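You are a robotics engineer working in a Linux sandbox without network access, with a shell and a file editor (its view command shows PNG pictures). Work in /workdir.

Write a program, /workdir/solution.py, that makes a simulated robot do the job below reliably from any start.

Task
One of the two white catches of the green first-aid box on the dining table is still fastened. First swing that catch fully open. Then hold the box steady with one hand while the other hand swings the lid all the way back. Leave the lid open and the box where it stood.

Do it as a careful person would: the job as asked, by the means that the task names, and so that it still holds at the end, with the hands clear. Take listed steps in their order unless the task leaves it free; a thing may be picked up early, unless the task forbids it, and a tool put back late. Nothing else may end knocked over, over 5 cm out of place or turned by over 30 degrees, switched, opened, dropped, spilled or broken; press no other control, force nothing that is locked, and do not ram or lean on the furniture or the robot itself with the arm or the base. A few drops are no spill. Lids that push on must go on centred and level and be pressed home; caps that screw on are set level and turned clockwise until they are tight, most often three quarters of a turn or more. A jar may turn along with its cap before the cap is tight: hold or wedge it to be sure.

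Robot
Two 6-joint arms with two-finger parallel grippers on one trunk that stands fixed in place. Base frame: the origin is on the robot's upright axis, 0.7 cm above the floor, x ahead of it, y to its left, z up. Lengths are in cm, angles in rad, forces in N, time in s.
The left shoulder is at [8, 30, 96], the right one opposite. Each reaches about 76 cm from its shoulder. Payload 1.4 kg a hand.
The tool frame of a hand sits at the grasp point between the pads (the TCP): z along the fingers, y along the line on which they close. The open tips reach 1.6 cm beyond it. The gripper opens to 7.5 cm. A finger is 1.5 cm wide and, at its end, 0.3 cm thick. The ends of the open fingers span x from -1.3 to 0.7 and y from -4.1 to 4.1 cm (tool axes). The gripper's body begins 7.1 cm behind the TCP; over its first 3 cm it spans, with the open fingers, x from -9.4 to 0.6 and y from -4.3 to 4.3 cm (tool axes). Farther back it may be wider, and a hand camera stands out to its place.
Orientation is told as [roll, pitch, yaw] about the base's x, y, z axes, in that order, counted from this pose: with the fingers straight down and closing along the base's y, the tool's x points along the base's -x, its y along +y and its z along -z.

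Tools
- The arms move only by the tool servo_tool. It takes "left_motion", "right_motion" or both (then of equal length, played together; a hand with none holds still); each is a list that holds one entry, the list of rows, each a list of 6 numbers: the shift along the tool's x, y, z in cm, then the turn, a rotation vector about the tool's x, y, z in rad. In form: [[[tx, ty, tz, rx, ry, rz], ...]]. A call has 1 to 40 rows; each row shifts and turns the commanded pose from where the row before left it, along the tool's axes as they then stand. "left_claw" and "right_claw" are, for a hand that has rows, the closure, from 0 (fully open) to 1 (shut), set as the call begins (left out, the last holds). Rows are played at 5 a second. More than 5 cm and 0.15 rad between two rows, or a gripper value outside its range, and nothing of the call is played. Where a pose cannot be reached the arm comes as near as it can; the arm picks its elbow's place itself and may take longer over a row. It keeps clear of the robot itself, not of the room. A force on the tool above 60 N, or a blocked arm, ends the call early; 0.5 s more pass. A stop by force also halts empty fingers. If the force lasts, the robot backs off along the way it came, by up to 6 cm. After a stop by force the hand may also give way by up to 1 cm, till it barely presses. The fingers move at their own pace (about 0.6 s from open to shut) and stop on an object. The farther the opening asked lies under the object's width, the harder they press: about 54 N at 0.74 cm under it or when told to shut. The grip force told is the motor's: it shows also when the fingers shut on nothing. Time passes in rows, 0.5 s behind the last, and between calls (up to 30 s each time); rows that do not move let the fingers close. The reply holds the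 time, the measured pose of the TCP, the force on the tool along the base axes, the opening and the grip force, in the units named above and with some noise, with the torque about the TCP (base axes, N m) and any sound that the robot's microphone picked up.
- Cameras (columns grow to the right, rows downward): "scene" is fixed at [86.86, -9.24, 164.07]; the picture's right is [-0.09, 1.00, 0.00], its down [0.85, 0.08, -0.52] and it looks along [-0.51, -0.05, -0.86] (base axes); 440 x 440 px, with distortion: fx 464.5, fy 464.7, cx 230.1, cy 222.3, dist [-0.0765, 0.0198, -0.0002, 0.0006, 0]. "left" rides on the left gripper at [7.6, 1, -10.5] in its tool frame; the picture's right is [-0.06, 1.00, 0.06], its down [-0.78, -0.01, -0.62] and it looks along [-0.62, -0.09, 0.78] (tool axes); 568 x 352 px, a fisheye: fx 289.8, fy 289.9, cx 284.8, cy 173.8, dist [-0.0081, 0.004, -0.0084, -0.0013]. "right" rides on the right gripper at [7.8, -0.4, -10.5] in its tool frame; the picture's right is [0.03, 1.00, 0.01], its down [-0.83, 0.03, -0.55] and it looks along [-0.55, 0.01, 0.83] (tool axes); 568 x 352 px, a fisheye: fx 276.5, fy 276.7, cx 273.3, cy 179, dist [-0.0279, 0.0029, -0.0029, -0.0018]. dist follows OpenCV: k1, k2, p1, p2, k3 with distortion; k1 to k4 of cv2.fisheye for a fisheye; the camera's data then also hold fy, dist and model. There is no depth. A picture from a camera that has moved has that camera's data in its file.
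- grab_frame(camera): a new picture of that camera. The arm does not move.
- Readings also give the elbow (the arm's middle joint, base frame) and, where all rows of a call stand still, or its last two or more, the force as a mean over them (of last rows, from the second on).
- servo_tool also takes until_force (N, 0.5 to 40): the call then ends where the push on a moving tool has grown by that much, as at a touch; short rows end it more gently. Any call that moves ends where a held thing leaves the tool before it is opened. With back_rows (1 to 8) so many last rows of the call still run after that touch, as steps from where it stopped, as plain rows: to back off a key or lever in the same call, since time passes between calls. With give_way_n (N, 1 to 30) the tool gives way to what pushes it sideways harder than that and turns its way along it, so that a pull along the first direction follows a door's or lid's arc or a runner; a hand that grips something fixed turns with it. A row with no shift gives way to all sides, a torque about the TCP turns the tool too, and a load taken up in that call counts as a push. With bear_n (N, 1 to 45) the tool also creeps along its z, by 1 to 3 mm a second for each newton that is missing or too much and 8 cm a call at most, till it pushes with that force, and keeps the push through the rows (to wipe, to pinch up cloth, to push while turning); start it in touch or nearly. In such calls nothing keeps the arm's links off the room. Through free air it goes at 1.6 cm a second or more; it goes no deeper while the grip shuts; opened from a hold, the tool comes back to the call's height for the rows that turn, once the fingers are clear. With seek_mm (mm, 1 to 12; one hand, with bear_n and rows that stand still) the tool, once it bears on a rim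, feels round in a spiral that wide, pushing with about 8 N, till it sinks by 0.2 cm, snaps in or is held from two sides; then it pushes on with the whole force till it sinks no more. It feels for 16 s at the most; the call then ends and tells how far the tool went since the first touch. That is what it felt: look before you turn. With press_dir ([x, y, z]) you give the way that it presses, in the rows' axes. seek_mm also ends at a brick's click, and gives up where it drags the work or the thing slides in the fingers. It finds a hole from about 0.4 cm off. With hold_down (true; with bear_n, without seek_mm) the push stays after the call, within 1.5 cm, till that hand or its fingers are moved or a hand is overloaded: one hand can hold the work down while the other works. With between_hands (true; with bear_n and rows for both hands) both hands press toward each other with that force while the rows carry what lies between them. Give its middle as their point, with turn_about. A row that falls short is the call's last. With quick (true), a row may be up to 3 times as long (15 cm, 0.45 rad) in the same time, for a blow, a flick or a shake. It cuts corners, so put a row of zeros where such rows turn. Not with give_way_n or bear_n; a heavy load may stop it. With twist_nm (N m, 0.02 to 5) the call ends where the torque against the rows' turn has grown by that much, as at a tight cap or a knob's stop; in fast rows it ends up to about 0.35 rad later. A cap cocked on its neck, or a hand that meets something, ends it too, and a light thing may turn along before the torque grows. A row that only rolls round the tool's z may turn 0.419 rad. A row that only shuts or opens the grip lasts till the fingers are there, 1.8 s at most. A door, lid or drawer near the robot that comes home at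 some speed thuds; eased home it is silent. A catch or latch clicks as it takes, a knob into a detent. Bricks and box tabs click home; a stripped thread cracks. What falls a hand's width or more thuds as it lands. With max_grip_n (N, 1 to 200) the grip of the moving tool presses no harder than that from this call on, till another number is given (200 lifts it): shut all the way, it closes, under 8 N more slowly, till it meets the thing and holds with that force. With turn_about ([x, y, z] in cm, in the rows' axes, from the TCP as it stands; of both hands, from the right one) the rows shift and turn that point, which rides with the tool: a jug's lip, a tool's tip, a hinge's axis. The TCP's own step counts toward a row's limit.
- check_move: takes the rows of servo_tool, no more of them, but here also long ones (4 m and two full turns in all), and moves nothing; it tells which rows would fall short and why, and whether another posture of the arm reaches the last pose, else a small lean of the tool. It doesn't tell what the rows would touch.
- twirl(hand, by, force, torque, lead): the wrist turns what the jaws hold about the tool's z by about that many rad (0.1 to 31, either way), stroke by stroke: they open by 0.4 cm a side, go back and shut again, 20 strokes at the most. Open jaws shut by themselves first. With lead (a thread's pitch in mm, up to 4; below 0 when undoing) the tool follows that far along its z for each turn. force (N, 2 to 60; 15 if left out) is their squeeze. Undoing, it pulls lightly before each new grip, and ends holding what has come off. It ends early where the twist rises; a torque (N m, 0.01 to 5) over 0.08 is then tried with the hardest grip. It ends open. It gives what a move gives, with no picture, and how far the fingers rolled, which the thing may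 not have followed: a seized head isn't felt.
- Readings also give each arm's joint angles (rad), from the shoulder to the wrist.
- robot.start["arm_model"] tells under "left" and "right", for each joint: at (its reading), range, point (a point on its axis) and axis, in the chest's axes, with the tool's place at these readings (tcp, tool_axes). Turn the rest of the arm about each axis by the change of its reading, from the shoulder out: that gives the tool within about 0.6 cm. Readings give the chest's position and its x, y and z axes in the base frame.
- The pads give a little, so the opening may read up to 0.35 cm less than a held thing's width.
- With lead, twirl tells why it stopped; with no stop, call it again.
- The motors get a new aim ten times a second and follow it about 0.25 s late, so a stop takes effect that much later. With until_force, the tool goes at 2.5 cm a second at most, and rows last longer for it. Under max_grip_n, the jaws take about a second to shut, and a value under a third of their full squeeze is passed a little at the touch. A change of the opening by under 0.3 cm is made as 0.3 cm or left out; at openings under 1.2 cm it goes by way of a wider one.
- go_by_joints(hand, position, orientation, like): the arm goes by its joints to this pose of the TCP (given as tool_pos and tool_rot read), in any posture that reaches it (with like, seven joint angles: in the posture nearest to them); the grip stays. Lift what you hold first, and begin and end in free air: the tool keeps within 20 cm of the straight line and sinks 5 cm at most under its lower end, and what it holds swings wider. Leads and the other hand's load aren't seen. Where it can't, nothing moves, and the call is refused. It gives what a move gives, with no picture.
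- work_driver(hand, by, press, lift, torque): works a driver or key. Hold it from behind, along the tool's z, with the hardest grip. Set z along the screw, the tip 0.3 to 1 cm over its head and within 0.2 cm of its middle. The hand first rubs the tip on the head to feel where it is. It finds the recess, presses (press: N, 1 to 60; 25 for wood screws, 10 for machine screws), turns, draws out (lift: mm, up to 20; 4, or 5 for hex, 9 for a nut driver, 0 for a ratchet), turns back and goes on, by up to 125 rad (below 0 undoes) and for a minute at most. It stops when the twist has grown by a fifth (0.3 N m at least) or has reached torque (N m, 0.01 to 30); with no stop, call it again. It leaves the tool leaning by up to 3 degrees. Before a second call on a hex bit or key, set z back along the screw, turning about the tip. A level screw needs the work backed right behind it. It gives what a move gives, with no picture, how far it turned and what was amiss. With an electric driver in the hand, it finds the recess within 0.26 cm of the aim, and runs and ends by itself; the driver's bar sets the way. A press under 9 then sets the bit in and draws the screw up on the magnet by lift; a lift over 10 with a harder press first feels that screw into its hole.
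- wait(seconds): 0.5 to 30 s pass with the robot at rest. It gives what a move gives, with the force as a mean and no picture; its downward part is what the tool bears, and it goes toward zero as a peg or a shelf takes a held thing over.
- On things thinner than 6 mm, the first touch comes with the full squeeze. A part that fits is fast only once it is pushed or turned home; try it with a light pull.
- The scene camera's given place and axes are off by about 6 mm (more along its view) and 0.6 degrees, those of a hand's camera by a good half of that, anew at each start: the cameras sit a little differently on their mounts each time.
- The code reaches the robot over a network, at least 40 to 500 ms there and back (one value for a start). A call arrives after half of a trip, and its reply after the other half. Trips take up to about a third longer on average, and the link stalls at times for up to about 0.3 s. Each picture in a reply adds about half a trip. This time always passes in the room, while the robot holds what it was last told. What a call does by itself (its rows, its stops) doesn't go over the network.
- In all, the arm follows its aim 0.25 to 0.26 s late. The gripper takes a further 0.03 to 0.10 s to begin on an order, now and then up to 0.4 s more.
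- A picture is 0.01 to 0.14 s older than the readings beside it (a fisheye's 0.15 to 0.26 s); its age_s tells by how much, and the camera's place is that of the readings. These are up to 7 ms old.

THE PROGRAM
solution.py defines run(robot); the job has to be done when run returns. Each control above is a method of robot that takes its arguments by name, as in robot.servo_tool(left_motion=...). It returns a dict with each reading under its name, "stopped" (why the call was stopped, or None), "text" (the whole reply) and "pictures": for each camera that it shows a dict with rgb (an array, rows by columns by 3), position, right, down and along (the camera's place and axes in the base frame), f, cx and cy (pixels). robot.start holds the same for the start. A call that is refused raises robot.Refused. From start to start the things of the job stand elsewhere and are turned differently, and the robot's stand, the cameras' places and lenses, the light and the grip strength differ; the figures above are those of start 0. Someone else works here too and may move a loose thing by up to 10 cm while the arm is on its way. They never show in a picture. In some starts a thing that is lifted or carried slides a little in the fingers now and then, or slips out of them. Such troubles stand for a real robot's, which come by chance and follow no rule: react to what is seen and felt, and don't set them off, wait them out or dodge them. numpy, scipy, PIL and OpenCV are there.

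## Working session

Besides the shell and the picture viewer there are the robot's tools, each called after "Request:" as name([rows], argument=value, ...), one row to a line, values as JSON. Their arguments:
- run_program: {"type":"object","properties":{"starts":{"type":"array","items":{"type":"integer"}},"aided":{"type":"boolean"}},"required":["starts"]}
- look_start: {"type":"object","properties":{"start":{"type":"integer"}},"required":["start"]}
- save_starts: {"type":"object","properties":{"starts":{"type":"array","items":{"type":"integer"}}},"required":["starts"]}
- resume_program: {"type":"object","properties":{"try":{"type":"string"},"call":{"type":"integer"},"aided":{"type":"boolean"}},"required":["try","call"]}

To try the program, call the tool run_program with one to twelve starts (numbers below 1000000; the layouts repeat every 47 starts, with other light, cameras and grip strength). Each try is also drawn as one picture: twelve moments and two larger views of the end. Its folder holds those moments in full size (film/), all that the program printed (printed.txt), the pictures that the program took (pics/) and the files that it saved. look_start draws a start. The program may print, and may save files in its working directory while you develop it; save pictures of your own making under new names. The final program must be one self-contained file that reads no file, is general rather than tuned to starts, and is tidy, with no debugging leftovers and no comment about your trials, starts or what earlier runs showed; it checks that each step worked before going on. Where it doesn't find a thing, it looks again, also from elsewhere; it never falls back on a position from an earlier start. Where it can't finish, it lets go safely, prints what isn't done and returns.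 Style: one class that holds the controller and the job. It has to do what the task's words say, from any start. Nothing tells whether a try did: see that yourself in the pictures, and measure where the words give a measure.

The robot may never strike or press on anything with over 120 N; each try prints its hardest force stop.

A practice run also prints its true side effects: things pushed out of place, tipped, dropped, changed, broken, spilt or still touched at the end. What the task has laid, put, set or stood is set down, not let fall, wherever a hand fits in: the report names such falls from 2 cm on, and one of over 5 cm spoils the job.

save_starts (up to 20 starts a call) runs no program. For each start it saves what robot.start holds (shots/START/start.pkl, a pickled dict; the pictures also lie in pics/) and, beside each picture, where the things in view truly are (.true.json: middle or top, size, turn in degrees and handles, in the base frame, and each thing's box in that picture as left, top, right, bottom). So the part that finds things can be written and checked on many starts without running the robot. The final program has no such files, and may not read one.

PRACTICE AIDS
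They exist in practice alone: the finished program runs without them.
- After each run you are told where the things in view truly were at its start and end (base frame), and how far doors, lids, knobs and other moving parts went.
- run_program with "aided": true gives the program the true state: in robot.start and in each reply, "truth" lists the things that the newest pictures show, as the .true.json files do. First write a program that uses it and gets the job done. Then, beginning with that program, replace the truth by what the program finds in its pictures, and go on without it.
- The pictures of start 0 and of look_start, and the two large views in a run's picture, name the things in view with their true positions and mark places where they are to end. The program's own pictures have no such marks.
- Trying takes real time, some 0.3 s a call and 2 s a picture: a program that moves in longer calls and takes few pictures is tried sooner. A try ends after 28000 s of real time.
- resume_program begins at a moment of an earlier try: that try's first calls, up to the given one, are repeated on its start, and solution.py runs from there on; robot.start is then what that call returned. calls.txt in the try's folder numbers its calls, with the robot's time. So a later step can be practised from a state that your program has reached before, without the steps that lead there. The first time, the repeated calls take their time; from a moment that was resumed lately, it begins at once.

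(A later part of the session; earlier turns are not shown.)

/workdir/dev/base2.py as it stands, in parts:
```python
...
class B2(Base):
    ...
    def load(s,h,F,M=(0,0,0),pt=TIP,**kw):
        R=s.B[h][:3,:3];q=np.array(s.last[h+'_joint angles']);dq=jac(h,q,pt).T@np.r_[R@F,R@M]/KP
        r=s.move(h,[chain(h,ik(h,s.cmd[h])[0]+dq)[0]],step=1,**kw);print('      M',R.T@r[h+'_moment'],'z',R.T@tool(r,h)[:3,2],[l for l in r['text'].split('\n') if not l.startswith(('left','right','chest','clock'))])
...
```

```bash
cd /workdir && cat src/b_vision.py; cat dev/hooks.py; cat dev/common.py; cat dev/p1.py; cat dev/L
```

```text
# ---------------------------------------------------------------- cameras

def camera_pose(picture):
    U, _, V = np.linalg.svd(np.c_[picture["right"], picture["down"], picture["along"]])
    return pose(U @ V, picture["position"])


def project(picture, points):
    """The pixels of points that are given in the camera's frame."""
    k = picture["dist"]
    radius = norm(points[..., :2], axis=-1) + 1e-9
    angle = np.arctan2(radius, points[..., 2])
    if picture.get("model") == "fisheye":
        spread = angle * np.polyval([*k[3::-1], 1], np.minimum(angle, 1.25) ** 2)
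    else:
        slope = np.tan(np.minimum(angle, 1.2))
        spread = slope * np.polyval([k[1], k[0], 1], np.minimum(slope, 1) ** 2)
    return [picture["cx"], picture["cy"]] + (spread / radius)[..., None] * points[..., :2] * [picture["f"], picture["fy"]]


def sample(image, pixels):
    return cv2.remap(image, pixels.astype(np.float32), None, cv2.INTER_LINEAR, borderMode=cv2.BORDER_REPLICATE)


def colour_maps(picture):
    """The smoothed picture, how green it is and how white."""
    rgb = cv2.GaussianBlur(picture["rgb"].astype(np.float32), (0, 0), 0.7)
    r, g, b = cv2.split(rgb)
    green = np.minimum(g - r, 2.5 * (g - b)) / (g + r + 20)
    return rgb, np.clip((green - 0.03) / 0.14, 0, 1), rgb.min(2) / 120


def finger_sections(opening, depths):
    """The corners of both fingers at these z of the tool frame: [finger, depth, corner, xyz]."""
    back, thickness = (np.interp(depths, FINGER[:, 0], FINGER[:, i]) for i in (1, 2))
    corners = [vectors(x, opening / 2 + y, depths) for x in (FINGER_FRONT, back) for y in (0, thickness)]
    return np.stack(corners, 1) * np.array([[1, 1, 1], [1, -1, 1]])[:, None, None]


def camera_mount(picture, mount):
    """A hand camera's pose in the tool frame, corrected by where it sees the wide-open fingers."""
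    image = np.log(cv2.GaussianBlur(picture["rgb"].astype(np.float32), (0, 0), 0.9) + 20)
    image = 3 * image - 2 * image.mean(2, keepdims=True)
    dx, dy = cv2.Sobel(image, -1, 1, 0) / 8, cv2.Sobel(image, -1, 0, 1) / 8
    edges = [vectors(FINGER_FRONT, s * np.linspace(3.78, 3.92, 4), 1.58) for s in (-1, 1)]
    for finger in finger_sections(FULL_OPENING, np.linspace(1.3, -3.5, 25)):
        edges += [finger[:, 1], finger[:15, 2]]
    points, along = np.vstack(edges), np.vstack([np.gradient(edge, axis=0) for edge in edges])

    def pixels(points):
        return project(picture, apply(inv(mount), points))

    tangent = unit(pixels(points + 0.1 * along) - pixels(points))
    shift = np.zeros(3)
    for step in (0.1, 0.02):
        shifts = shift + step * vectors(*grid(*[np.arange(-10, 11)] * 3))
        at = pixels(points - shifts[:, None])
        contrast = norm(sample(dx, at) * tangent[:, 1:] - sample(dy, at) * tangent[:, :1], axis=2)
        shift = shifts[(contrast / (contrast + 0.1)).mean(1).argmax()]
    return shifted(mount, shift)


# ---------------------------------------------------------------- seeing the box

# Its blocks: the angle of the state that moves it (3: none), colour, edge radius, low and high corner.
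BLOCKS = [(3, GREEN, 1.2, (-12.48, -8.46, 0.28), (12.48, 8.46, 7)),
          (LID, GREEN, 0.5, (-12.48, -8.47, 7), (12.48, 8.47, 8.37)),
          (LID, GREEN, 0.15, (-2, -10, 7.4), (2, -8.4, 7.97)),
          (LID, WHITE, 0, (-3.52, -1.13, 8.37), (3.52, 1.13, 8.39)),
          (LID, WHITE, 0, (-1.13, -3.52, 8.37), (1.13, 3.52, 8.39)),
          *[(i, WHITE, 0.03, (u - 1.4, -9.13, 4.62), (u + 1.4, -8.71, 8.61)) for i, u in enumerate(CATCH_U)],
          *[(i, WHITE, 0.06, (u - 1.41, -10.01, 8.51), (u + 1.41, -8.02, 9.01)) for i, u in enumerate(CATCH_U)]]
BLOCK_JOINT, BLOCK_COLOUR, BLOCK_RADIUS, BLOCK_LOW, BLOCK_HIGH = map(np.array, zip(*BLOCKS))


def edge_marks():
    """Marks along the blocks' edges: block, point on the rounding's axis, its radius, direction, outward side."""
    marks = []
    for block, (_, _, radius, low, high) in enumerate(BLOCKS):
        middle, half = np.add(high, low) / 2, np.subtract(high, low) / 2
        for axis, a, b in itertools.product(range(3), (-1, 1), (-1, 1)):
            along, side = np.roll([1.0, 0, 0], axis), np.roll([0, a, b], axis)
            rounding = 0 if block == 0 and axis < 2 else radius
            count = round(2 * (half[axis] - radius) / (0.6 if block < 2 else 0.3))
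            for i in range(count):
                point = middle + side * (half - rounding) + along * (half - radius) * ((2 * i + 1) / count - 1)
                marks.append((block, point, rounding, along, side))
    return map(np.array, zip(*marks))


MARK_BLOCK, MARK_POINT, MARK_RADIUS, MARK_ALONG, MARK_SIDE = edge_marks()


def block_frames(state):
    return np.array([*catch_frame(state[:LID]), lid_frame(state[LID]), np.eye(4)])[BLOCK_JOINT]


def grazing_points(state, eye, marks):
    """Where sight lines from the eye graze the edges at these marks, their normals, and if they are outline."""
    T = block_frames(state)[MARK_BLOCK[marks]]
    R = T[:, :3, :3]
    normal = unit(np.cross(MARK_ALONG[marks], MARK_POINT[marks] - np.einsum("nji,nj->ni", R, eye - T[:, :3, 3])))
    normal *= np.sign((normal * MARK_SIDE[marks]).sum(1, keepdims=True))
    point = np.einsum("nij,nj->ni", R, MARK_POINT[marks] + MARK_RADIUS[marks, None] * normal) + T[:, :3, 3]
    return point, np.einsum("nij,nj->ni", R, normal), (normal * MARK_SIDE[marks]).min(1) > -1e-9


def sight_hits(state, eye, points):
    """At what share of the way from the eye to each point each block is met: [block, point]."""
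    into = inv(block_frames(state))
    origin = apply(into, eye)[:, None]
    ray = apply(into, points) - origin + 1e-12
    inset = np.where(BLOCK_RADIUS < 1, 0.2 * BLOCK_RADIUS, 0)[:, None, None]
    a, b = (BLOCK_LOW[:, None] + inset - origin) / ray, (BLOCK_HIGH[:, None] - inset - origin) / ray
    enter, leave = np.minimum(a, b).max(2), np.maximum(a, b).min(2)
    return np.where((enter < leave) & (enter > 0), enter, np.inf)


def visible_outline(view, C, state):
    """The marks at which camera C (box frame) should see a change of colour, with their pixels and normals."""
    eye = C[:3, 3]
    point, normal, shown = grazing_points(state, eye, slice(None))
    behind = []
    for offset in (-0.1, 0.08, 0.3):
        hits = sight_hits(state, eye, point + offset * normal)
        hits[MARK_BLOCK, np.arange(len(point))] = np.inf
        shown &= hits.min(0) > 0.995 if offset > 0 else hits[2:].min(0) > 0.98
        behind.append(np.where(np.isfinite(hits.min(0)), BLOCK_COLOUR[hits.argmin(0)], 0))
    colour = BLOCK_COLOUR[MARK_BLOCK]
    pixel, beside = project(view, apply(inv(C), [point, point + 0.01 * normal]))
    shown &= (behind[1] == behind[2]) & (behind[1] != colour) & (sample(view["hidden"], pixel[None])[0] == 0)
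    green_side = (colour == GREEN).astype(int) - (behind[1] == GREEN)
    return np.flatnonzero(shown), pixel[shown], unit(beside - pixel)[shown], green_side[shown, None]


def find_edges(view, C, state, reach):
    """For each visible mark, the matching edge within reach pixels: marks, pixels, normals, weights, misses."""
    marks, pixel, normal, green_side = visible_outline(view, C, state)
    if not len(marks):
        return marks, pixel, normal, np.zeros(0), np.zeros(0)
    steps = np.arange(-reach - 4, reach + 4.01, 0.5)
    line = pixel[:, None] + steps[:, None] * normal[:, None]
    rgb, green, white, hidden = (sample(image, line) for image in (*view["maps"], view["hidden"]))
    inside = np.where(green_side == 0, white, green_side * green)
    drop = np.zeros_like(inside)
    drop[:, 8:-8] = (inside[:, 5:-11] - inside[:, 11:-5]) * (hidden[:, 8:-8] == 0)
    rows, best = np.arange(len(marks)), 8 + (drop * np.exp(-0.5 * (steps / reach) ** 2))[:, 8:-8].argmax(1)
    window = rgb[rows[:, None], best[:, None] + np.arange(-6, 7)]
    change = window[:, -2:].mean(1) - window[:, :2].mean(1)
    slope = np.maximum(0, (np.diff(window, axis=1) * change[:, None]).sum(2)) ** 2 + 1e-9
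    miss = steps[best] + slope @ (np.arange(12) - 5.5) / 2 / slope.sum(1)
    return marks, pixel + miss[:, None] * normal, normal, np.clip(2.5 * drop[rows, best] - 0.5, 0, 1), miss


def agreement(view, C, state):
    """The visible marks, and which of them lie on an edge of the picture."""
    marks, _, _, weight, miss = find_edges(view, C, state, 3)
    return marks, (weight > 0.2) & (np.abs(miss) < 1.5)


def match(view, C, state):
    """The share of the expected outline that the picture shows; low where little of it is in view."""
    agrees = agreement(view, C, state)[1]
    return agrees.sum() / (len(agrees) + 10)


def fit(view, C, state, free=(), reach=12):
    """Fit the camera's pose in the box frame, and the free angles of the state, to the picture's edges."""
    free = list(free)
    pivot = apply(C, [0, 0, max(10, (RIM * Z_AXIS - C[:3, 3]) @ C[:3, 2])])
    prior = np.r_[2, 2, 2, view["tilt"], view["tilt"], 0.1, [0.5] * len(free)] ** -2.0

    def changed(x):
        angles = np.array(state, float)
        angles[free] += x[6:]
        return place(turn(x[3:6]), pivot + x[:3], pivot) @ C, angles

    x = np.zeros(len(prior))
    for width in [r for r in (45, 45, 30, 30, 20, 20, 12, 8, 5, 5, 3, 3) if r <= reach]:
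        marks, edge, normal, weight, _ = find_edges(view, *changed(x), width)

        def misses(x):
            camera, angles = changed(x)
            points = grazing_points(angles, camera[:3, 3], marks)[0]
            return ((project(view, apply(inv(camera), points)) - edge) * normal).sum(1)

        miss = misses(x)
        J = np.array([(misses(x + 1e-4 * e) - miss) / 1e-4 for e in np.eye(len(x))]).T
        step = np.zeros_like(x)
        for _ in range(5):
            w = weight / (1 + (4 * (miss + J @ step) / width) ** 2) / (0.8 * width) ** 2
            step = -np.linalg.solve(J.T @ (J * w[:, None]) + np.diag(prior), J.T @ (w * miss) + prior * x)
        x = x + step
    return changed(x)


def scan_angle(view, C, state, joint):
    """Try one angle of the state over its whole range: the angles, and the picture's evidence for each."""
    angles = np.arange(0, (LID_OPEN if joint == LID else CATCH_OPEN) + 0.01, (2 if joint == LID else 6) * DEG)
    evidence = []
    for angle in angles:
        marks, _, _, weight, miss = find_edges(view, C, np.where(np.arange(3) == joint, angle, state), 5)
        support = np.minimum(2 * weight, 1) * np.exp(-0.5 * (miss / view["slack"]) ** 2) - 0.4
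        evidence.append(support[BLOCK_JOINT[MARK_BLOCK[marks]] == joint].sum())
    return angles, np.array(evidence)


def lid_candidates(view):
    """Box poses at which a view from above shows a green oblong with a white cross, at table height."""
    cell, table = 0.5, 75.0
    xs, ys = np.arange(10, 100, cell), np.arange(-60, 60, cell)
    plane = vectors(xs[:, None], ys, table + LID_TOP)
    pixels = project(view, apply(inv(camera_pose(view)), plane))
    green = (sample(view["maps"][1], pixels) - 0.4) * (sample(view["hidden"], pixels) == 0)
    x, y = np.mgrid[-44:45, -44:45] * cell
    yaws, scores = np.arange(0, 180, 5) * DEG, []
    for yaw in yaws:
        u, v = np.abs(x * np.cos(yaw) + y * np.sin(yaw)), np.abs(y * np.cos(yaw) - x * np.sin(yaw))
        beyond = np.maximum(u - HALF_LENGTH, v - HALF_DEPTH)
        cross = (np.minimum(u, v) < 1.1) & (np.maximum(u, v) < 3.5)
        scores.append(cv2.filter2D(green, -1, 1.6 * (beyond < 0) - 0.6 * (beyond < 4) - 6 * cross))
    best, yaw = np.max(scores, 0), yaws[np.argmax(scores, 0)]
    for _ in range(3):
        i, j = np.unravel_index(best.argmax(), best.shape)
        best[max(i - 8, 0):i + 9, max(j - 8, 0):j + 9] = -np.inf
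        yield [pose(turn(Z_AXIS, yaw[i, j] + half), [xs[i], ys[j], table]) for half in (0, np.pi)]


def find_shut_box(view):
    """The best match in a view from above for the box with its lid down: match, pose, state."""
    camera, best = camera_pose(view), (0, None, None)
    for both_ways in lid_candidates(view):
        for box in both_ways:
            state = np.zeros(3)
            C = fit(view, inv(box) @ camera, state)[0]
            for catch in range(LID):
                evidence = scan_angle(view, C, state, catch)[1]
                state[catch] = 0 if evidence[0] > max(evidence[-1], 0) else CATCH_OPEN
            C = fit(view, C, state, reach=5)[0]
            best = max(best, (match(view, C, state), upright(camera @ inv(C)), state), key=lambda found: found[0])
        if best[0] > 0.65:
            break
    return best


def follow_box(view, box, state):
    """The best match for a box that stands near a known pose, with its lid at any angle: match, pose, state."""
    camera, best = camera_pose(view), (-1,)
    for lid in (state[LID], *np.linspace(0, LID_OPEN, 11)):
        C, angles = fit(view, inv(box) @ camera, [*state[:LID], lid], [LID])
        best = max(best, (match(view, C, angles), upright(camera @ inv(C)), angles), key=lambda found: found[0])
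        if best[0] > 0.8:
            break
    quality, seen, angles = best
    sight = seen[:3, 3] - camera[:3, 3]
    return quality, shifted(seen, sight * (box[2, 3] - seen[2, 3]) / sight[2]), angles


def upright(box):
    return place(turn(Z_AXIS, np.arctan2(box[1, 0], box[0, 0])), apply(box, RIM * Z_AXIS), RIM * Z_AXIS)


def hidden_pixels(picture, own_hand, arms):
    """The pixels that tell nothing of the box: the border, the camera's own hand and the arms' balls."""
    hidden = np.zeros(picture["rgb"].shape[:2], np.uint8)

    def cover(points):
        cv2.fillConvexPoly(hidden, cv2.convexHull(project(picture, points).astype(np.int32)), 1)

    if own_hand:
        mount, opening = own_hand
        for finger in finger_sections(opening, np.array([1.6, -2, -5.7, -7.2])):
            for i in range(3):
                cover(apply(inv(mount), finger[i:i + 2].reshape(-1, 3)))
        cover(apply(inv(mount), vectors(*grid([-9.4, 0.8], np.linspace(-6, 6, 7), [-6, -10]))))
        unlit = cv2.morphologyEx((picture["rgb"].max(2) < 8).astype(np.uint8), cv2.MORPH_OPEN, np.ones((9, 9)))
        hidden = cv2.dilate(hidden | unlit, np.ones((17, 17)))
    for centres, radii in arms:
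        for centre, radius in zip(apply(inv(camera_pose(picture)), centres), radii):
            if centre[2] > radius + 1:
                cover(centre + (radius + 1) * unit(vectors(*grid(*[[-1, -0.4, 0.4, 1]] * 3))))
    return np.pad(hidden[3:-3, 3:-3], 3, constant_values=1)




# ======== dev hooks
import pickle,traceback
np.set_printoptions(precision=2,suppress=True,linewidth=220)
_LOG=[];_OUT=open('log.txt','w')
def _p(*a): print(*a,file=_OUT,flush=True)
class _Proxy:
    def __init__(s,r):
        s.r=r;s.start=r.start;s.Refused=r.Refused;s.T={};s.n=0;s.B0=None;s.note(r.start);s.job=None;s.maxd=0
    def note(s,r):
        for t in r.get('truth') or []: s.T[t['name']]=t
        if s.B0 is None and 'first-aid box lid' in s.T: s.B0=s.B();s.y0=s.T['first-aid box']['yaw']
    def B(s):
        b=s.T['first-aid box'];a=-unit(s.T['first-aid box lid']['axis']);return pose(turn(Z_AXIS,np.arctan2(a[1],a[0])),b['centre'][:2]+[b['foot_top_z'][0]])
    def st(s):
        if s.B0 is None: return ''
        b=s.T['first-aid box'];d=apply(inv(s.B0),b['centre'])-[0,0,3.5];s.maxd=max(s.maxd,norm(d))
        return 'ang %s box %s %d %d'%([s.T.get('first-aid box '+k,{}).get('now') for k in('left catch','right catch','lid')],d.round(1),(b['yaw']-s.y0+90)%180-90,b['tilt'])
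    def servo_tool(s,**k):
        r=s.r.servo_tool(**k);s.n+=1;s.note(r);return r
    def grab_frame(s,**k):
        r=s.r.grab_frame(**k);s.n+=1;s.note(r);return r
    def __getattr__(s,k):
        s.n+=1;return getattr(s.r,k)
class _Dev(FirstAidOpener):
    def play(s,paths,*a,**k):
        try: return super().play(paths,*a,**k)
        finally:
            r=s.reading;ex=[l for l in r.get('text','').split('\n') if not l.startswith(('left_','right_','chest','clock')) and 'joints allow' not in l]
            for h in paths:
                dq=inverse_kinematics(h,s.aim[h])[0]-inverse_kinematics(h,s.measured(h))[0]
                _p('  %3d %5.1f'%(s.robot.n,r['clock']),h[0],apply(s.where(h),TIP) if s.box is not None else '','dq',(1e3*dq).astype(int),'F',np.round(r[h+'_wrist_force']).astype(int),'w',r[h+'_grip_width'],'%dN'%r[h+'_gripper_force'],s.robot.st(),*ex)
            if ex: print('  ',s.robot.n,*ex)
    def view(s,c,p=None):
        s.lastview=v=super().view(c,p);_LOG.append(dict(cam=c,view={k:x for k,x in v.items() if k!='maps'},T=dict(s.robot.T),read={k:x for k,x in s.reading.items() if k!='pictures'},box=s.box,state0=s.state.copy(),n=s.robot.n))
        if c in HANDS and s.box is not None: _LOG[-1].update(guess=s.where(c)@s.mount[c],mount=s.mount[c])
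        return v
    def locate(s,h,*a,**k):
        t0=apply(s.where(h),TIP);super().locate(h,*a,**k);v=s.lastview;C=s.where(h)@s.mount[h];_LOG[-1].update(C=C,state=s.state.copy())
        _p('      LOC',len(_LOG)-1,h[0],'%.2f'%match(v,C,s.state),len(agreement(v,C,s.state)[0]),'tip',apply(s.where(h),TIP),'jump',apply(s.where(h),TIP)-t0,'err',s.error[h][0].round(1),(rotvec(s.error[h][1])/DEG).round(1),(s.state/DEG).round(1))
    def track_box(s):
        ok=super().track_box();v=s.lastview;D=inv(s.origin)@s.box
        _p('      TRK',len(_LOG)-1,ok,'%.2f'%_Q[0],D[:2,3],'%.1f'%(rotvec(D[:3,:3])[2]/DEG),'lid %.1f'%(s.state[LID]/DEG))
        return ok
_Q=[0];_fb=follow_box
def follow_box(*a):
    r=_fb(*a);_Q[0]=r[0];return r
def _wrap(n):
    f=getattr(FirstAidOpener,n)
    def g(s,*a,**k):
        _p(n,*[x for x in a if isinstance(x,(str,int,float))])
        try: r=f(s,*a,**k)
        except Exception as e: _p('!!',n,e);raise
        if n in('pry_catch','take_tab','pinch_wall'): print(n,s.robot.n,s.robot.st(),'w',s.reading['left_grip_width'],s.reading['right_grip_width'])
        return r
    setattr(_Dev,n,g)
for _n in 'pry_catch take_tab brace_box pinch_wall carry_lid open_lid find_box lower_catch withdraw let_go put_back seat_lid'.split():
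    if hasattr(FirstAidOpener,_n): _wrap(_n)
_pp,_pl=plan_pry,plan_lid
def plan_pry(*a,**k):
    r=_pp(*a,**k)
    if r: _p('PLAN pry',r[0],'z',r[1][:3,2],'y',r[1][:3,1],'x',r[1][:3,0])
    return r
def plan_lid(*a,**k):
    r=_pl(*a,**k)
    if r: _p('PLAN lid',r[0],'w',r[1].width,'z',r[1].R[:,2],'x',r[1].R[:,0],'spin',r[1].spin/DEG,'tip',apply(tab_pose(r[1],0),TIP),'hold',apply(r[3].pinch,TIP),'z',r[3].pinch[:3,2],'crack %.0f'%(r[3].crack/DEG))
    return r
def run(robot):
    r=_Proxy(robot)
    try: _Dev(r).do_job()
    except Exception as e: _p(traceback.format_exc());print('EXC',repr(e))
    print('END',r.st(),'maxd %.1f'%r.maxd)
    pickle.dump(_LOG,open('log.pkl','wb'))
import json,pickle,glob,sys,time,os
for _f in sorted(glob.glob('/workdir/src/[a-d]_*.py')): exec(compile(open(_f).read(),_f,'exec'))
np.set_printoptions(precision=2,suppress=True,linewidth=220)
def trueB(T):
    b=T['first-aid box'];a=-unit(T['first-aid box lid']['axis'])
    if 'first-aid box right catch' in T and 'first-aid box left catch' in T: a=unit(np.array(T['first-aid box right catch']['pivot'])-T['first-aid box left catch']['pivot'])+a
    return pose(turn(Z_AXIS,np.arctan2(a[1],a[0])),b['centre'][:2]+[b['foot_top_z'][0]])
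def shotB(n):
    L=[]
    for f in glob.glob(f'/workdir/shots/{n}/pics/*.true.json'): L+=json.load(open(f))['things']
    return trueB({t['name']:t for t in L})
exec(open('/workdir/dev/common.py').read())
for n in map(int,sys.argv[1:]) if sys.argv[1:] else range(40):
    B=shotB(n);t=time.time();r=plan_lid(B)
    print(n,B[:2,3].round().astype(int),int(np.degrees(np.arctan2(B[1,0],B[0,0]))),end=' ')
    if not r: print('NONE');continue
    sw,g,ho,h=r
    hb=rate(ho,B,h.pinch)[2];gap=min(arm_clearance(rate(sw,B,tab_pose(g,a))[2],hb) for a in np.linspace(0,LID_OPEN,21))
    print(sw[0],'END' if g.width>3.9 else 'FACE dip %d'%round(-np.arcsin(g.R[2,2])/DEG),'z',g.R[:,2].round(1),'spin',(g.spin/DEG).round().astype(int),'%.1f'%g.cost,'hold',apply(h.pinch,TIP)[:2].round().astype(int),'crack %.0f'%(h.crack/DEG),'%.1f'%h.cost,'gap %.1f'%gap)
#!/bin/bash
# usage: L run from to   (call numbers)
awk -v a=${2:-0} -v b=${3:-999} '/^Traceback/{exit} {if ($1 ~ /^[0-9]+$/) n=$1; if ((n>=a && n<=b) || $1=="PLAN") print}' /workdir/runs/$1/log.txt | sed -E 's/ +/ /g; s/\[ /[/g; s/ \]/]/g; s/ang \[90.0, 90.0, /lid[/; s/, 90.0, -?0.0\]/]/; s/; the commanded pose.*//; s/\[90. 90. 0.\]//; s/\[0. 90. 0.\]//; s/box \[-?0. -?0. -?0.\] 0 0//'
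```

```bash
cd /workdir && ls runs | tail -12 && ls runs/020_start15 runs/020_start15/film | head -40 && cat dev/x1.py && dev/L 020_start15 0 200 | cut -c1-200
```

```text
017_start28
017_start39
017_start8
017_start9
018_start0
019_start0
020_start0
020_start15
020_start18
020_start23
020_start8
021_start18
runs/020_start15:
calls.txt
film
film.png
log.pkl
log.txt
pics
printed.txt
solution.py

runs/020_start15/film:
00_0s.png
01_16s.png
02_34s.png
03_52s.png
04_58s.png
05_74s.png
06_92s.png
07_100s.png
08_116s.png
09_133s.png
10_145s.png
11_157s.png

def _job(s):
    global MOST_STRAIN
    s.find_box(s.reading["pictures"]["scene"])
    hand,G=plan_pry(s.box,0)
    s.arrive(hand,hover(G));s.grip(hand,0)
    def down():
        s.approach(hand, shifted(G, [0, 0.7, 1.2]), 0.4)
        s.approach(hand, shifted(G, [0, 0.25, 0.35]), 0.3)
        s.settle(hand, shifted(G, [0, 0.03, 0.05]), tries=3)
    down();MOST_STRAIN=0.7
    try:
        for p in (5,12,18,21,23,25,27,29,31,33,35): s.press(hand,p)
        s.grip(hand,2.2);print('A',s.robot.st())
        for p in (20,8,0): s.press(hand,p)
        return
    except RuntimeError as e: print(p,e)
    s.move(hand, shifted(s.where(hand), 1.5 * Z_AXIS))
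    down()
    for p in (5,12,19): s.press(hand,p)
    for i in range(4):
        d=(s.aim[hand][:3,:3].T@-Z_AXIS).tolist()
        k={hand+'_claw':0.7} if i==3 else {}
        r=s.reading=s.robot.servo_tool(**{hand+'_motion':[[[0]*6]*5]},bear_n=32,press_dir=d,**k)
        _p(r['text'],apply(s.where(hand),TIP),s.robot.st())
        if r['stopped']: break
_Dev.do_job=_job
find_box
PLAN pry left z [-0.45 -0.2 -0.87] y [-0.1 -0.96 0.28] x [0.89 -0.21 -0.41]
 1 4.1 l [-6.35 -6.73 15.] dq [2 17 -14 -4 11 -3] F [-6 3 -1] w 7.51 0N ang [0.0] 
 TRK 1 True 0.95 [0.03 -0.02] -0.1 lid 0.0
 LOC 2 l 0.95 212 tip [-6.37 -6.91 15.71] jump [0.01 -0.19 0.71] err [0. 0.2 0.7] [-0.3 -1.1 4.7] 
 4 6.1 l [-6.65 -6.94 15.73] dq [1 14 -12 5 6 -4] F [3 -2 1] w 0.0 43N ang [0.0] 
pry_catch left 14
 5 8.3 l [-8.61 -6.79 9.9] dq [-4 12 -8 -5 -5 6] F [-3 1 0] w 0.0 43N ang [0.0] 
 LOC 3 l 0.92 167 tip [-8.53 -6.62 9.88] jump [0.08 0.17 -0.02] err [-0.1 0. 0.7] [-0.4 -1.1 5.1] 
 7 9.6 l [-8.37 -7.48 9.03] dq [-3 13 5 -8 -7 -2] F [-1 -1 2] w 0.0 43N ang [0.0] 
 8 10.6 l [-8.78 -7.23 9.03] dq [0 11 -7 1 -3 6] F [0 0 1] w 0.0 43N ang [0.0] 
 9 11.6 l [-8.47 -7.41 9.02] dq [0 2 -3 4 3 6] F [2 0 1] w 0.0 44N ang [0.0] 
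 LOC 4 l 0.88 145 tip [-8.52 -7.45 8.99] jump [-0.05 -0.04 -0.03] err [-0.1 0.1 0.6] [-0.5 -1.1 4.9] 
 11 12.8 l [-8.55 -7.55 8.75] dq [-2 -8 10 -5 -1 -2] F [5 -4 2] w 0.0 44N ang [0.0] 
 12 14.4 l [-8.49 -7.52 8.61] dq [0 30 17 31 -19 5] F [3 -1 7] w 0.0 44N ang [0.0] 
 13 16.0 l [-8.47 -7.5 8.55] dq [0 57 21 62 -34 11] F [3 -2 9] w 0.0 44N ang [0.0] 
 14 17.6 l [-8.36 -7.4 8.43] dq [-2 86 55 83 -59 12] F [0 -1 13] w 0.0 43N ang [0.0] 
 15 19.0 l [-8.45 -8.22 8.73] dq [5 91 52 85 -81 16] F [0 2 14] w 2.14 0N ang [38.9] 
 16 20.6 l [-8.59 -8.34 8.91] dq [2 34 28 32 -27 6] F [-3 0 6] w 2.18 0N ang [38.9] 
 17 22.2 l [-8.64 -8.46 9.06] dq [1 2 0 0 -1 0] F [-5 1 -1] w 2.2 0N ang [38.9] 
 18 24.6 l [-6.82 -6.77 14.38] dq [3 -21 -1 4 -4 3] F [0 0 -2] w 2.2 0N ang [38.9] 
 19 26.2 l [-6.86 -6.76 14.56] dq [3 -21 5 0 -4 5] F [3 -1 -1] w 7.45 0N ang [38.9] 
 LOC 5 l 0.92 225 tip [-6.9 -6.97 14.53] jump [-0.04 -0.21 -0.03] err [0. 0.3 0.6] [-0.3 -1.1 4.7] [38.1 90. 0.]
 21 28.1 l [-6.86 -6.92 14.57] dq [3 -18 3 0 -1 3] F [2 0 -1] w 0.0 40N ang [38.9] 
lower_catch left 0
 22 30.5 l [-7.72 -8.74 9.17] dq [-3 12 -1 -6 -6 -4] F [-10 4 -1] w 0.0 42N ang [38.9] 
 23 31.5 l [-8.12 -8.71 9.38] dq [-1 13 -10 0 -2 0] F [-7 2 0] w 0.0 41N ang [38.9] 
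 LOC 6 l 0.91 158 tip [-7.98 -8.56 9.33] jump [0.15 0.15 -0.05] err [-0.1 0.1 0.6] [-0.5 -1. 5.] [38.1 90. 0.]
 25 32.9 l [-7.93 -8.66 8.44] dq [-2 13 -2 5 -1 0] F [-6 2 0] w 0.0 41N ang [38.9] 
 26 33.8 l [-7.93 -8.74 8.64] dq [0 7 -1 -2 3 -6] F [-5 1 0] w 0.0 41N ang [38.9] 
 27 37.2 l [-7.76 -11.57 5.63] dq [-2 20 -8 1 -5 -6] F [0 -1 2] w 0.0 41N lid[-0.0]  heard: click
 28 38.4 l [-8.2 -11.56 5.11] dq [-3 26 -1 -11 -6 -3] F [-4 0 3] w 0.0 41N lid[-0.0] box [-0.1 -0. 0.] 0 0
 29 39.4 l [-8.2 -11.59 5.08] dq [-4 34 13 -14 -8 4] F [-1 0 6] w 0.0 41N lid[-0.0] box [-0.1 -0. 0.] 0 0
 30 43.1 l [-6.56 -6.67 14.33] dq [2 -7 -25 15 12 6] F [0 1 -2] w 0.0 41N lid[-0.0] box [-0.1 -0. 0.] 0 0
 31 44.7 l [-6.68 -6.72 14.78] dq [2 -5 -13 7 6 3] F [2 -1 0] w 7.51 0N lid[-0.0] box [-0.1 -0. 0.] 0 0
 LOC 7 l 0.94 222 tip [-6.68 -6.84 14.8] jump [0. -0.12 0.02] err [-0.1 0.3 0.6] [-0.4 -0.9 4.4] 
withdraw left
 33 47.9 l [-4.92 -5.99 20.72] dq [3 -9 -16 12 11 9] F [-1 1 -2] w 7.51 0N lid[-0.0] box [-0.1 -0. 0.] 0 0
 34 52.1 l [18.62 -25.59 17.95] dq [2 -4 -14 20 -5 -3] F [1 0 0] w 7.51 0N lid[-0.0] box [-0.1 -0. 0.] 0 0
 TRK 8 True 0.95 [-0.06 -0.] -0.6 lid 0.0
open_lid
PLAN lid left w 1.1307965142456857 z [-0.31 0.85 -0.42] x [0.94 0.34 0.] spin [21.76 12.56 19.68] tip [0.14 -8.91 7.49] hold [12. -2. 5.85] z [-0.7 -0.17 -0.7] crack 19
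take_tab left
 36 57.5 l [1.47 -13.48 11.85] dq [2 14 -9 6 -11 -5] F [-4 -2 1] w 3.37 0N lid[-0.0] box [-0.1 -0. 0.] 0 0
 TRK 9 True 0.95 [-0.06 -0.01] -0.6 lid 0.0
 LOC 10 l 0.93 184 tip [1.56 -13.63 10.92] jump [0.09 -0.15 -0.93] err [-0.2 0.4 -0.3] [-0.7 -0.7 6.9] 
 39 59.9 l [0.18 -10.2 7.56] dq [3 2 19 -17 -8 17] F [0 1 3] w 3.37 0N lid[-0.0] box [-0.1 -0. 0.] 0 0
 LOC 11 l 0.90 166 tip [0.22 -10.2 7.68] jump [0.04 -0. 0.12] err [-0.2 0.4 -0.2] [-0.7 -0.5 6.7] 
 41 61.3 l [0.36 -8.86 7.14] dq [4 -17 14 -17 0 17] F [3 2 0] w 3.37 0N lid[-0.0] box [-0.1 0.1 0.] 0 0
 42 62.3 l [-0.12 -8.85 7.64] dq [1 -11 -10 2 5 -3] F [-1 0 -2] w 3.37 0N lid[-0.0] box [-0.1 0.1 0.] 0 0
 43 63.5 l [0.02 -8.99 7.7] dq [-2 9 1 -5 5 4] F [-3 -2 1] w 3.37 0N lid[-0.0] box [-0.1 0.1 0.] 0 0
 44 64.5 l [0.21 -8.88 7.34] dq [0 7 1 2 5 1] F [3 2 1] w 3.37 0N lid[-0.0] box [-0.1 0.1 0.] 0 0
 LOC 12 l 0.93 163 tip [0.23 -8.88 7.37] jump [0.02 -0.01 0.03] err [-0.2 0.4 -0.2] [-0.8 -0.3 6.6] 
 46 67.1 l [0.13 -8.78 7.66] dq [0 9 -1 9 22 -6] F [0 2 1] w 1.62 14N lid[0.3] box [-0.1 0.1 0.] 0 0
 47 68.3 l [0.13 -8.78 7.66] dq [0 9 -1 9 22 -6] F [0 2 2] w 1.62 14N lid[0.3] box [-0.1 0.1 0.] 0 0
brace_box right
 48 74.1 r [14.14 -0.63 13.25] dq [0 0 0 0 0 0] F [1 1 2] w 7.51 0N lid[0.4] box [-0.1 0.1 0.] 0 0 right hand out of reach, approached as far as the arm can: row 26 (row 26: the arm would meet the oth
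 TRK 13 True 0.91 [-0.09 0.12] -0.6 lid 0.1
 LOC 14 r 0.91 156 tip [14.46 -1.35 13.59] jump [0.29 -0.6 0.35] err [-0.2 0.7 0.3] [1.4 0.3 0.2] [90. 90. 0.1]
 51 76.1 r [14.4 -1.24 13.15] dq [0 1 -23 19 -2 8] F [-2 -4 0] w 0.0 44N lid[0.4] box [-0.1 0.1 0.] 0 0
 52 78.7 r [13.53 -1.68 5.24] dq [-4 2 -5 4 -13 2] F [0 0 1] w 0.0 43N lid[0.4] box [-0.1 0.1 0.] 0 0
 53 79.8 r [13.45 -1.77 5.23] dq [-1 -19 -14 11 -12 11] F [0 -4 -1] w 0.0 44N lid[0.4] box [-0.1 0.1 0.] 0 0
 54 80.8 r [13.63 -2.1 5.69] dq [1 -20 -20 23 -5 18] F [2 5 -2] w 0.0 43N lid[0.4] box [-0.1 0.1 0.] 0 0
 LOC 15 r 0.91 104 tip [13.58 -2.01 5.56] jump [-0.06 0.09 -0.12] err [-0.1 0.6 0.2] [1.4 0.4 0.] [90. 90. 0.1]
 56 82.2 r [12.54 -1.9 6.1] dq [-2 -17 -19 13 -10 3] F [0 1 -2] w 0.0 43N lid[0.4] box [-0.1 0.1 0.] 0 0
 57 83.2 r [12.55 -2.22 6.02] dq [-1 -3 -15 3 -13 11] F [-1 1 1] w 0.0 43N lid[0.4] box [-0.1 0.1 0.] 0 0
 LOC 16 r 0.91 105 tip [12.8 -2.29 6.09] jump [0.25 -0.08 0.07] err [-0.4 0.7 0.3] [1.4 0.3 -0.2] [90. 90. 0.1]
 LOC 17 l 0.92 158 tip [0.16 -8.81 7.72] jump [0.03 0.1 0.01] err [-0.3 0.4 -0.2] [-0.7 -0.2 6.5] [90. 90. 0.1]
carry_lid left 0.3732150069163427 right
 60 91.9 l [0.09 -7.53 13.55] dq [1 -17 7 0 23 6] F [5 2 0] w 1.51 9N lid[20.6] box [-0.3 0. 0.] 0 0
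 60 91.9 r [12.63 -2.63 5.98] dq [-8 0 -27 22 -15 2] F [-1 -2 0] w 0.0 44N lid[20.6] box [-0.3 0. 0.] 0 0
 TRK 18 True 0.95 [-0.21 0.07] -0.5 lid 19.9
 62 93.7 l [0.07 -7.49 14.05] dq [5 -14 8 3 20 3] F [4 2 1] w 1.42 9N lid[22.4] box [-0.3 0. 0.] 0 0
 62 93.7 r [12.7 -2.66 5.98] dq [-7 0 -26 21 -11 6] F [-3 0 0] w 0.0 44N lid[22.4] box [-0.3 0. 0.] 0 0
 TRK 19 True 0.95 [-0.23 0.1] -0.5 lid 21.9
pinch_wall right
 64 95.2 r [13.46 -0.91 5.95] dq [6 -25 -19 34 0 25] F [2 3 -2] w 0.0 44N lid[22.4] box [-0.3 0. 0.] 0 0
 65 96.9 r [13.66 -0.75 5.75] dq [5 -23 -25 30 10 22] F [0 -3 0] w 2.59 0N lid[22.4] box [-0.6 -0. 0.] 1 0
 LOC 20 r 0.92 120 tip [13.97 -0.82 5.95] jump [0.32 -0.08 0.2] err [-0.6 0.8 0.5] [1.4 0.3 1.] [90. 90. 23.1]
 67 98.7 r [11.76 -2.57 6.19] dq [-2 15 -32 30 -11 7] F [-2 -3 2] w 2.59 0N lid[22.4] box [-0.6 -0. 0.] 1 0
 68 99.7 r [11.93 -2.16 5.78] dq [-1 10 -31 40 -17 18] F [1 2 0] w 2.59 0N lid[22.4] box [-0.6 -0. 0.] 1 0
 69 100.7 r [12.03 -1.68 5.63] dq [-2 -12 -26 28 -18 18] F [0 1 -1] w 2.59 0N lid[22.4] box [-0.6 -0. 0.] 1 0
 70 101.9 r [11.99 -2.58 5.68] dq [-2 -17 -26 25 -15 14] F [-2 -3 -1] w 2.59 0N lid[22.4] box [-0.6 -0. 0.] 1 0
 LOC 21 r 0.91 106 tip [12.01 -2.43 5.69] jump [0.03 0.15 0.01] err [-0.7 0.7 0.5] [1.5 -0. 0.7] [90. 90. 23.1]
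 72 103.3 r [11.99 -1.98 5.78] dq [-2 10 -30 29 -2 18] F [-2 -7 0] w 2.59 0N lid[22.4] box [-0.6 -0. 0.] 1 0
 LOC 22 r 0.92 108 tip [12.05 -2.08 5.8] jump [0.06 -0.09 0.01] err [-0.7 0.8 0.5] [1.5 0. 0.7] [90. 90. 23.1]
 74 105.4 r [12.1 -2.12 5.78] dq [-3 11 -32 32 -2 12] F [-1 -4 2] w 1.69 14N lid[22.5] box [-0.6 -0. 0.] 1 0
 75 106.6 r [12.1 -2.12 5.78] dq [-3 10 -28 29 -3 9] F [-1 -4 1] w 1.69 14N lid[22.5] box [-0.6 -0. 0.] 1 0
carry_lid left 1.7802358370342162
 76 115.5 l [-0.12 -2.98 20.62] dq [1 -4 -6 16 40 4] F [1 0 0] w 0.67 10N lid[50.6] box [-0.7 -0.4 0.] 3 0
 TRK 23 True 0.94 [-0.72 -0.32] 2.5 lid 50.6
 78 124.2 l [0.08 3.75 24.18] dq [7 6 -7 33 18 9] F [-2 2 -4] w 0.67 10N lid[72.9] box [-0.7 -0.5 0.] 3 0
 TRK 24 True 0.94 [-0.67 -0.43] 3.1 lid 73.2
 80 132.8 l [0.65 10.89 24.85] dq [18 17 -21 54 5 15] F [-2 4 -3] w 0.58 10N lid[94.1] box [-0.5 -0.1 0.1] 2 0
 TRK 25 True 0.95 [-0.41 -0.07] 1.3 lid 94.9
 82 136.3 l [0.26 12.72 24.46] dq [22 10 -8 39 -5 20] F [0 6 -3] w 0.59 10N lid[100.0] box [-0.4 0.1 0.] 1 0
 TRK 26 True 0.93 [-0.37 0.2] 0.3 lid 100.0
withdraw left
 84 137.9 l [0.71 12.55 24.29] dq [8 8 -4 12 -7 12] F [-2 3 -1] w 2.2 0N lid[100.0] box [-0.4 0.1 0.] 1 0
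 85 140.3 l [3.47 13.12 29.83] dq [8 23 -27 17 9 9] F [-6 10 -7] w 2.2 0N lid[100.0] box [-0.4 0. 0.] 1 0
 86 145.3 l [18.34 -25.98 17.75] dq [5 -23 19 -2 -6 4] F [2 0 0] w 2.2 0N lid[100.0] box [-0.4 0. 0.] 1 0
withdraw right
 87 147.2 r [12.45 -2.39 5.83] dq [-8 11 -31 27 -8 3] F [0 3 -1] w 3.24 0N lid[100.0] box [-0.4 0. 0.] 1 0
 88 149.6 r [15.24 -1.11 10.19] dq [1 -21 -28 27 -4 14] F [0 0 -2] w 3.24 0N lid[100.0] box [-0.4 0. 0.] 1 0
 89 156.9 r [2.65 50.06 18.6] dq [-10 7 4 -2 -19 -6] F [-4 2 -2] w 3.24 0N lid[100.0] box [1.8 9.5 0.] 37 0
 TRK 27 False 0.05 [-0.37 0.2] 0.3 lid 100.0
```

```bash
cd /workdir && time python3 dev/p1.py; python3 -c "
import json,glob
for f in glob.glob('/workdir/shots/15/pics/*scene.true.json'):
    for t in json.load(open(f))['things']: print(t)
"
```

```text
0 [ 50 -13] -20 r END z [ 0.   0.6 -0.8] spin [120   0   0] 3.0 hold [-12  -6] crack 14 1.3 gap 10.1
1 [51  0] -177 l END z [ 0.   0.6 -0.8] spin [140   0   0] 4.0 hold [12 -6] crack 12 1.0 gap 9.5
2 [50 -1] 172 r END z [-0.3 -0.5 -0.8] spin [40  0  0] 3.6 hold [12 -4] crack 17 1.3 gap 7.0
3 [46  2] -111 l END z [ 0.   0.6 -0.8] spin [120   0   0] 3.1 hold [12 -6] crack 13 1.0 gap 10.0
4 [49 11] -168 l END z [ 0.   0.5 -0.8] spin [130   0   0] 3.4 hold [12 -4] crack 14 1.5 gap 9.7
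5 [47 -2] 158 r END z [-0.1 -0.5 -0.8] spin [40  0  0] 2.3 hold [12 -6] crack 12 0.9 gap 7.7
6 [55 10] -34 r END z [ 0.   0.6 -0.8] spin [150   0   0] 6.4 hold [-12  -6] crack 12 0.9 gap 9.6
7 [48  2] 148 r END z [ 0.  -0.6 -0.8] spin [50  0  0] 5.2 hold [12 -6] crack 12 0.9 gap 8.9
8 [55  5] 84 l END z [-0.1 -0.6 -0.8] spin [48  0  0] 7.8 hold [-12  -2] crack 15 1.4 gap 11.1
9 [ 57 -12] 45 r FACE dip 25 z [ 0.9  0.2 -0.4] spin [ 20 -35  38] 3.1 hold [-10  10] crack 100 17.8 gap 7.9
10 [51 -2] 63 r FACE dip 25 z [ 0.9  0.2 -0.4] spin [ 3 -9 20] 2.1 hold [12  0] crack 34 6.5 gap 16.3
11 [54 -2] -27 r END z [ 0.   0.6 -0.8] spin [140   0   0] 4.1 hold [-12  -6] crack 12 0.9 gap 9.5
12 [59  1] 52 r FACE dip 30 z [ 0.9  0.  -0.5] spin [  3 -15  20] 3.7 hold [10 10] crack 100 20.0 gap 15.9
13 [55 -2] -178 l END z [ 0.   0.6 -0.8] spin [150   0   0] 6.4 hold [12 -6] crack 14 1.0 gap 9.3
14 [47  2] 34 l END z [ 0.  -0.6 -0.8] spin [50  0  0] 2.4 hold [-12  -6] crack 12 0.9 gap 9.0
15 [47 10] 167 l FACE dip 25 z [-0.3  0.9 -0.4] spin [22 13 20] 1.7 hold [12  0] crack 30 3.7 gap 3.6
16 [48  7] 118 l FACE dip 25 z [-0.9  0.2 -0.4] spin [  3   9 -20] 1.8 hold [-12  -2] crack 27 5.4 gap 17.4
17 [57 -2] -113 l END z [ 0.   0.6 -0.8] spin [150   0   0] 5.1 hold [12 -6] crack 13 1.0 gap 10.2
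18 [58 -5] 168 r END z [-0.3 -0.6 -0.8] spin [44  0  0] 8.1 hold [12 -6] crack 11 1.2 gap 6.9
19 [51 11] 151 l FACE dip 30 z [-0.7  0.6 -0.5] spin [0 0 0] 2.0 hold [12  4] crack 35 7.0 gap 5.5
20 [53  2] 70 l END z [-0.1 -0.6 -0.8] spin [52  0  0] 8.3 hold [-12  -6] crack 12 0.9 gap 10.2
21 [55 10] 42 l END z [ 0.1 -0.6 -0.8] spin [44  0  0] 4.6 hold [-12  -6] crack 12 0.9 gap 7.6
22 [53  8] -179 l FACE dip 25 z [-0.2  0.9 -0.4] spin [35 20 38] 3.0 hold [12  0] crack 18 1.7 gap 7.1
23 [54  3] 41 r FACE dip 40 z [ 0.7  0.3 -0.6] spin [ 13 -22  20] 3.0 hold [-12   2] crack 23 4.0 gap 3.8
24 [51 10] -84 l END z [ 0.   0.6 -0.8] spin [120   0   0] 3.3 hold [12 -6] crack 13 1.0 gap 10.0
25 [53  7] 53 l END z [ 0.  -0.6 -0.8] spin [50  0  0] 5.0 hold [-12  -6] crack 12 0.9 gap 8.9
26 [54 -5] 130 r END z [ 0.  -0.6 -0.8] spin [50  0  0] 6.5 hold [12 -6] crack 12 0.9 gap 8.9
27 [ 60 -12] -59 r END z [ 0.   0.6 -0.8] spin [140   0   0] 4.1 hold [-12  -6] crack 13 1.0 gap 10.0
28 [57 -4] 43 r FACE dip 25 z [ 0.9  0.2 -0.4] spin [ 13 -22  39] 2.4 hold [-10  10] crack 100 17.8 gap 6.3
29 [54 -7] 26 r FACE dip 25 z [ 0.6  0.7 -0.4] spin [ 19 -16   0] 2.9 hold [-12   2] crack 23 4.0 gap 6.4
30 [56 -5] -57 r END z [ 0.   0.6 -0.8] spin [140   0   0] 4.0 hold [-12  -6] crack 13 1.0 gap 10.0
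31 [44  0] -28 r END z [ 0.   0.6 -0.8] spin [120   0   0] 3.0 hold [-12   0] crack 27 3.0 gap 13.2
32 [52 14] 88 l END z [ 0.  -0.6 -0.8] spin [60  0  0] 2.4 hold [-12  -2] crack 15 1.4 gap 9.9
33 [51  5] 84 l END z [ 0.  -0.6 -0.8] spin [70  0  0] 4.4 hold [-12  -6] crack 14 1.0 gap 8.9
34 [48 10] 56 l END z [ 0.  -0.5 -0.8] spin [60  0  0] 1.5 hold [-12  -6] crack 12 0.9 gap 9.0
35 [52 -7] -157 l END z [ 0.   0.6 -0.8] spin [150   0   0] 4.9 hold [12 -6] crack 12 1.0 gap 9.5
36 [56  3] -143 l END z [ 0.   0.6 -0.8] spin [140   0   0] 4.4 hold [12 -6] crack 12 0.9 gap 9.5
37 [46  5] 46 l END z [ 0.  -0.5 -0.8] spin [60  0  0] 1.5 hold [-12  -6] crack 12 0.9 gap 9.0
38 [ 55 -11] 148 r END z [-0.1 -0.6 -0.8] spin [44  0  0] 4.6 hold [12 -6] crack 12 0.9 gap 7.6
39 [44  6] 22 l END z [ 0.  -0.5 -0.9] spin [50  0  0] 1.1 hold [-12  -6] crack 12 1.1 gap 9.1
{'name': 'first-aid box left catch', 'centre': [56.8, 17.0, 83.2], 'handles': [[56.9, 17.7, 84.5]], 'moves': 'turns', 'axis': [-0.98, 0.22, 0.0], 'pivot': [56.8, 17.0, 80.4], 'now': 0.0, 'shut_open': [0.0, 90.0], 'box': [324, 255, 343, 270]}
{'name': 'first-aid box', 'centre': [47.0, 10.0, 79.2], 'size': [25.0, 17.0, 7.0], 'yaw': 167.0, 'tilt': 0, 'foot_top_z': [75.7, 82.7], 'box': [186, 258, 348, 357]}
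{'name': 'first-aid box lid', 'centre': [47.0, 10.1, 83.4], 'handles': [[49.1, 19.2, 83.4]], 'moves': 'turns', 'axis': [0.98, -0.22, 0.0], 'pivot': [45.1, 1.6, 82.9], 'now': -0.0, 'shut_open': [0.0, 100.0], 'box': [184, 220, 352, 327]}
{'name': 'first-aid box right catch', 'centre': [41.8, 23.2, 80.4], 'handles': [[42.1, 24.5, 79.7]], 'moves': 'turns', 'axis': [-0.98, 0.22, 0.0], 'pivot': [41.2, 20.5, 80.4], 'now': 90.0, 'shut_open': [0.0, 90.0], 'box': [272, 228, 285, 239]}
{'name': 'gauze pack', 'centre': [42.1, 15.6, 76.7], 'size': [9.3, 5.1, 1.2], 'yaw': 165.0, 'tilt': 0, 'foot_top_z': [76.1, 77.3]}
{'name': 'plaster pack', 'centre': [40.5, 8.4, 77.4], 'size': [9.6, 7.2, 2.5], 'yaw': 170.0, 'tilt': 0, 'foot_top_z': [76.1, 78.6]}
{'name': 'apple', 'centre': [74.8, 25.2, 80.3], 'size': [6.7, 6.8, 5.9], 'yaw': 142.0, 'tilt': 0, 'foot_top_z': [77.3, 83.2], 'box': [420, 272, 445, 315]}
{'name': 'fruit bowl', 'centre': [78.9, 26.9, 79.3], 'size': [24.0, 24.0, 7.2], 'yaw': 82.0, 'tilt': 0, 'foot_top_z': [75.7, 82.9], 'box': [401, 245, 446, 332]}
{'name': 'apple', 'centre': [79.5, 31.2, 80.3], 'size': [6.8, 6.8, 5.9], 'yaw': 82.0, 'tilt': 0, 'foot_top_z': [77.3, 83.2]}
{'name': 'lemon', 'centre': [82.4, 24.2, 79.9], 'size': [7.5, 5.2, 5.1], 'yaw': -158.0, 'tilt': 0, 'foot_top_z': [77.3, 82.4]}
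real	0m32.651s
user	0m28.424s
sys	0m3.101s
```

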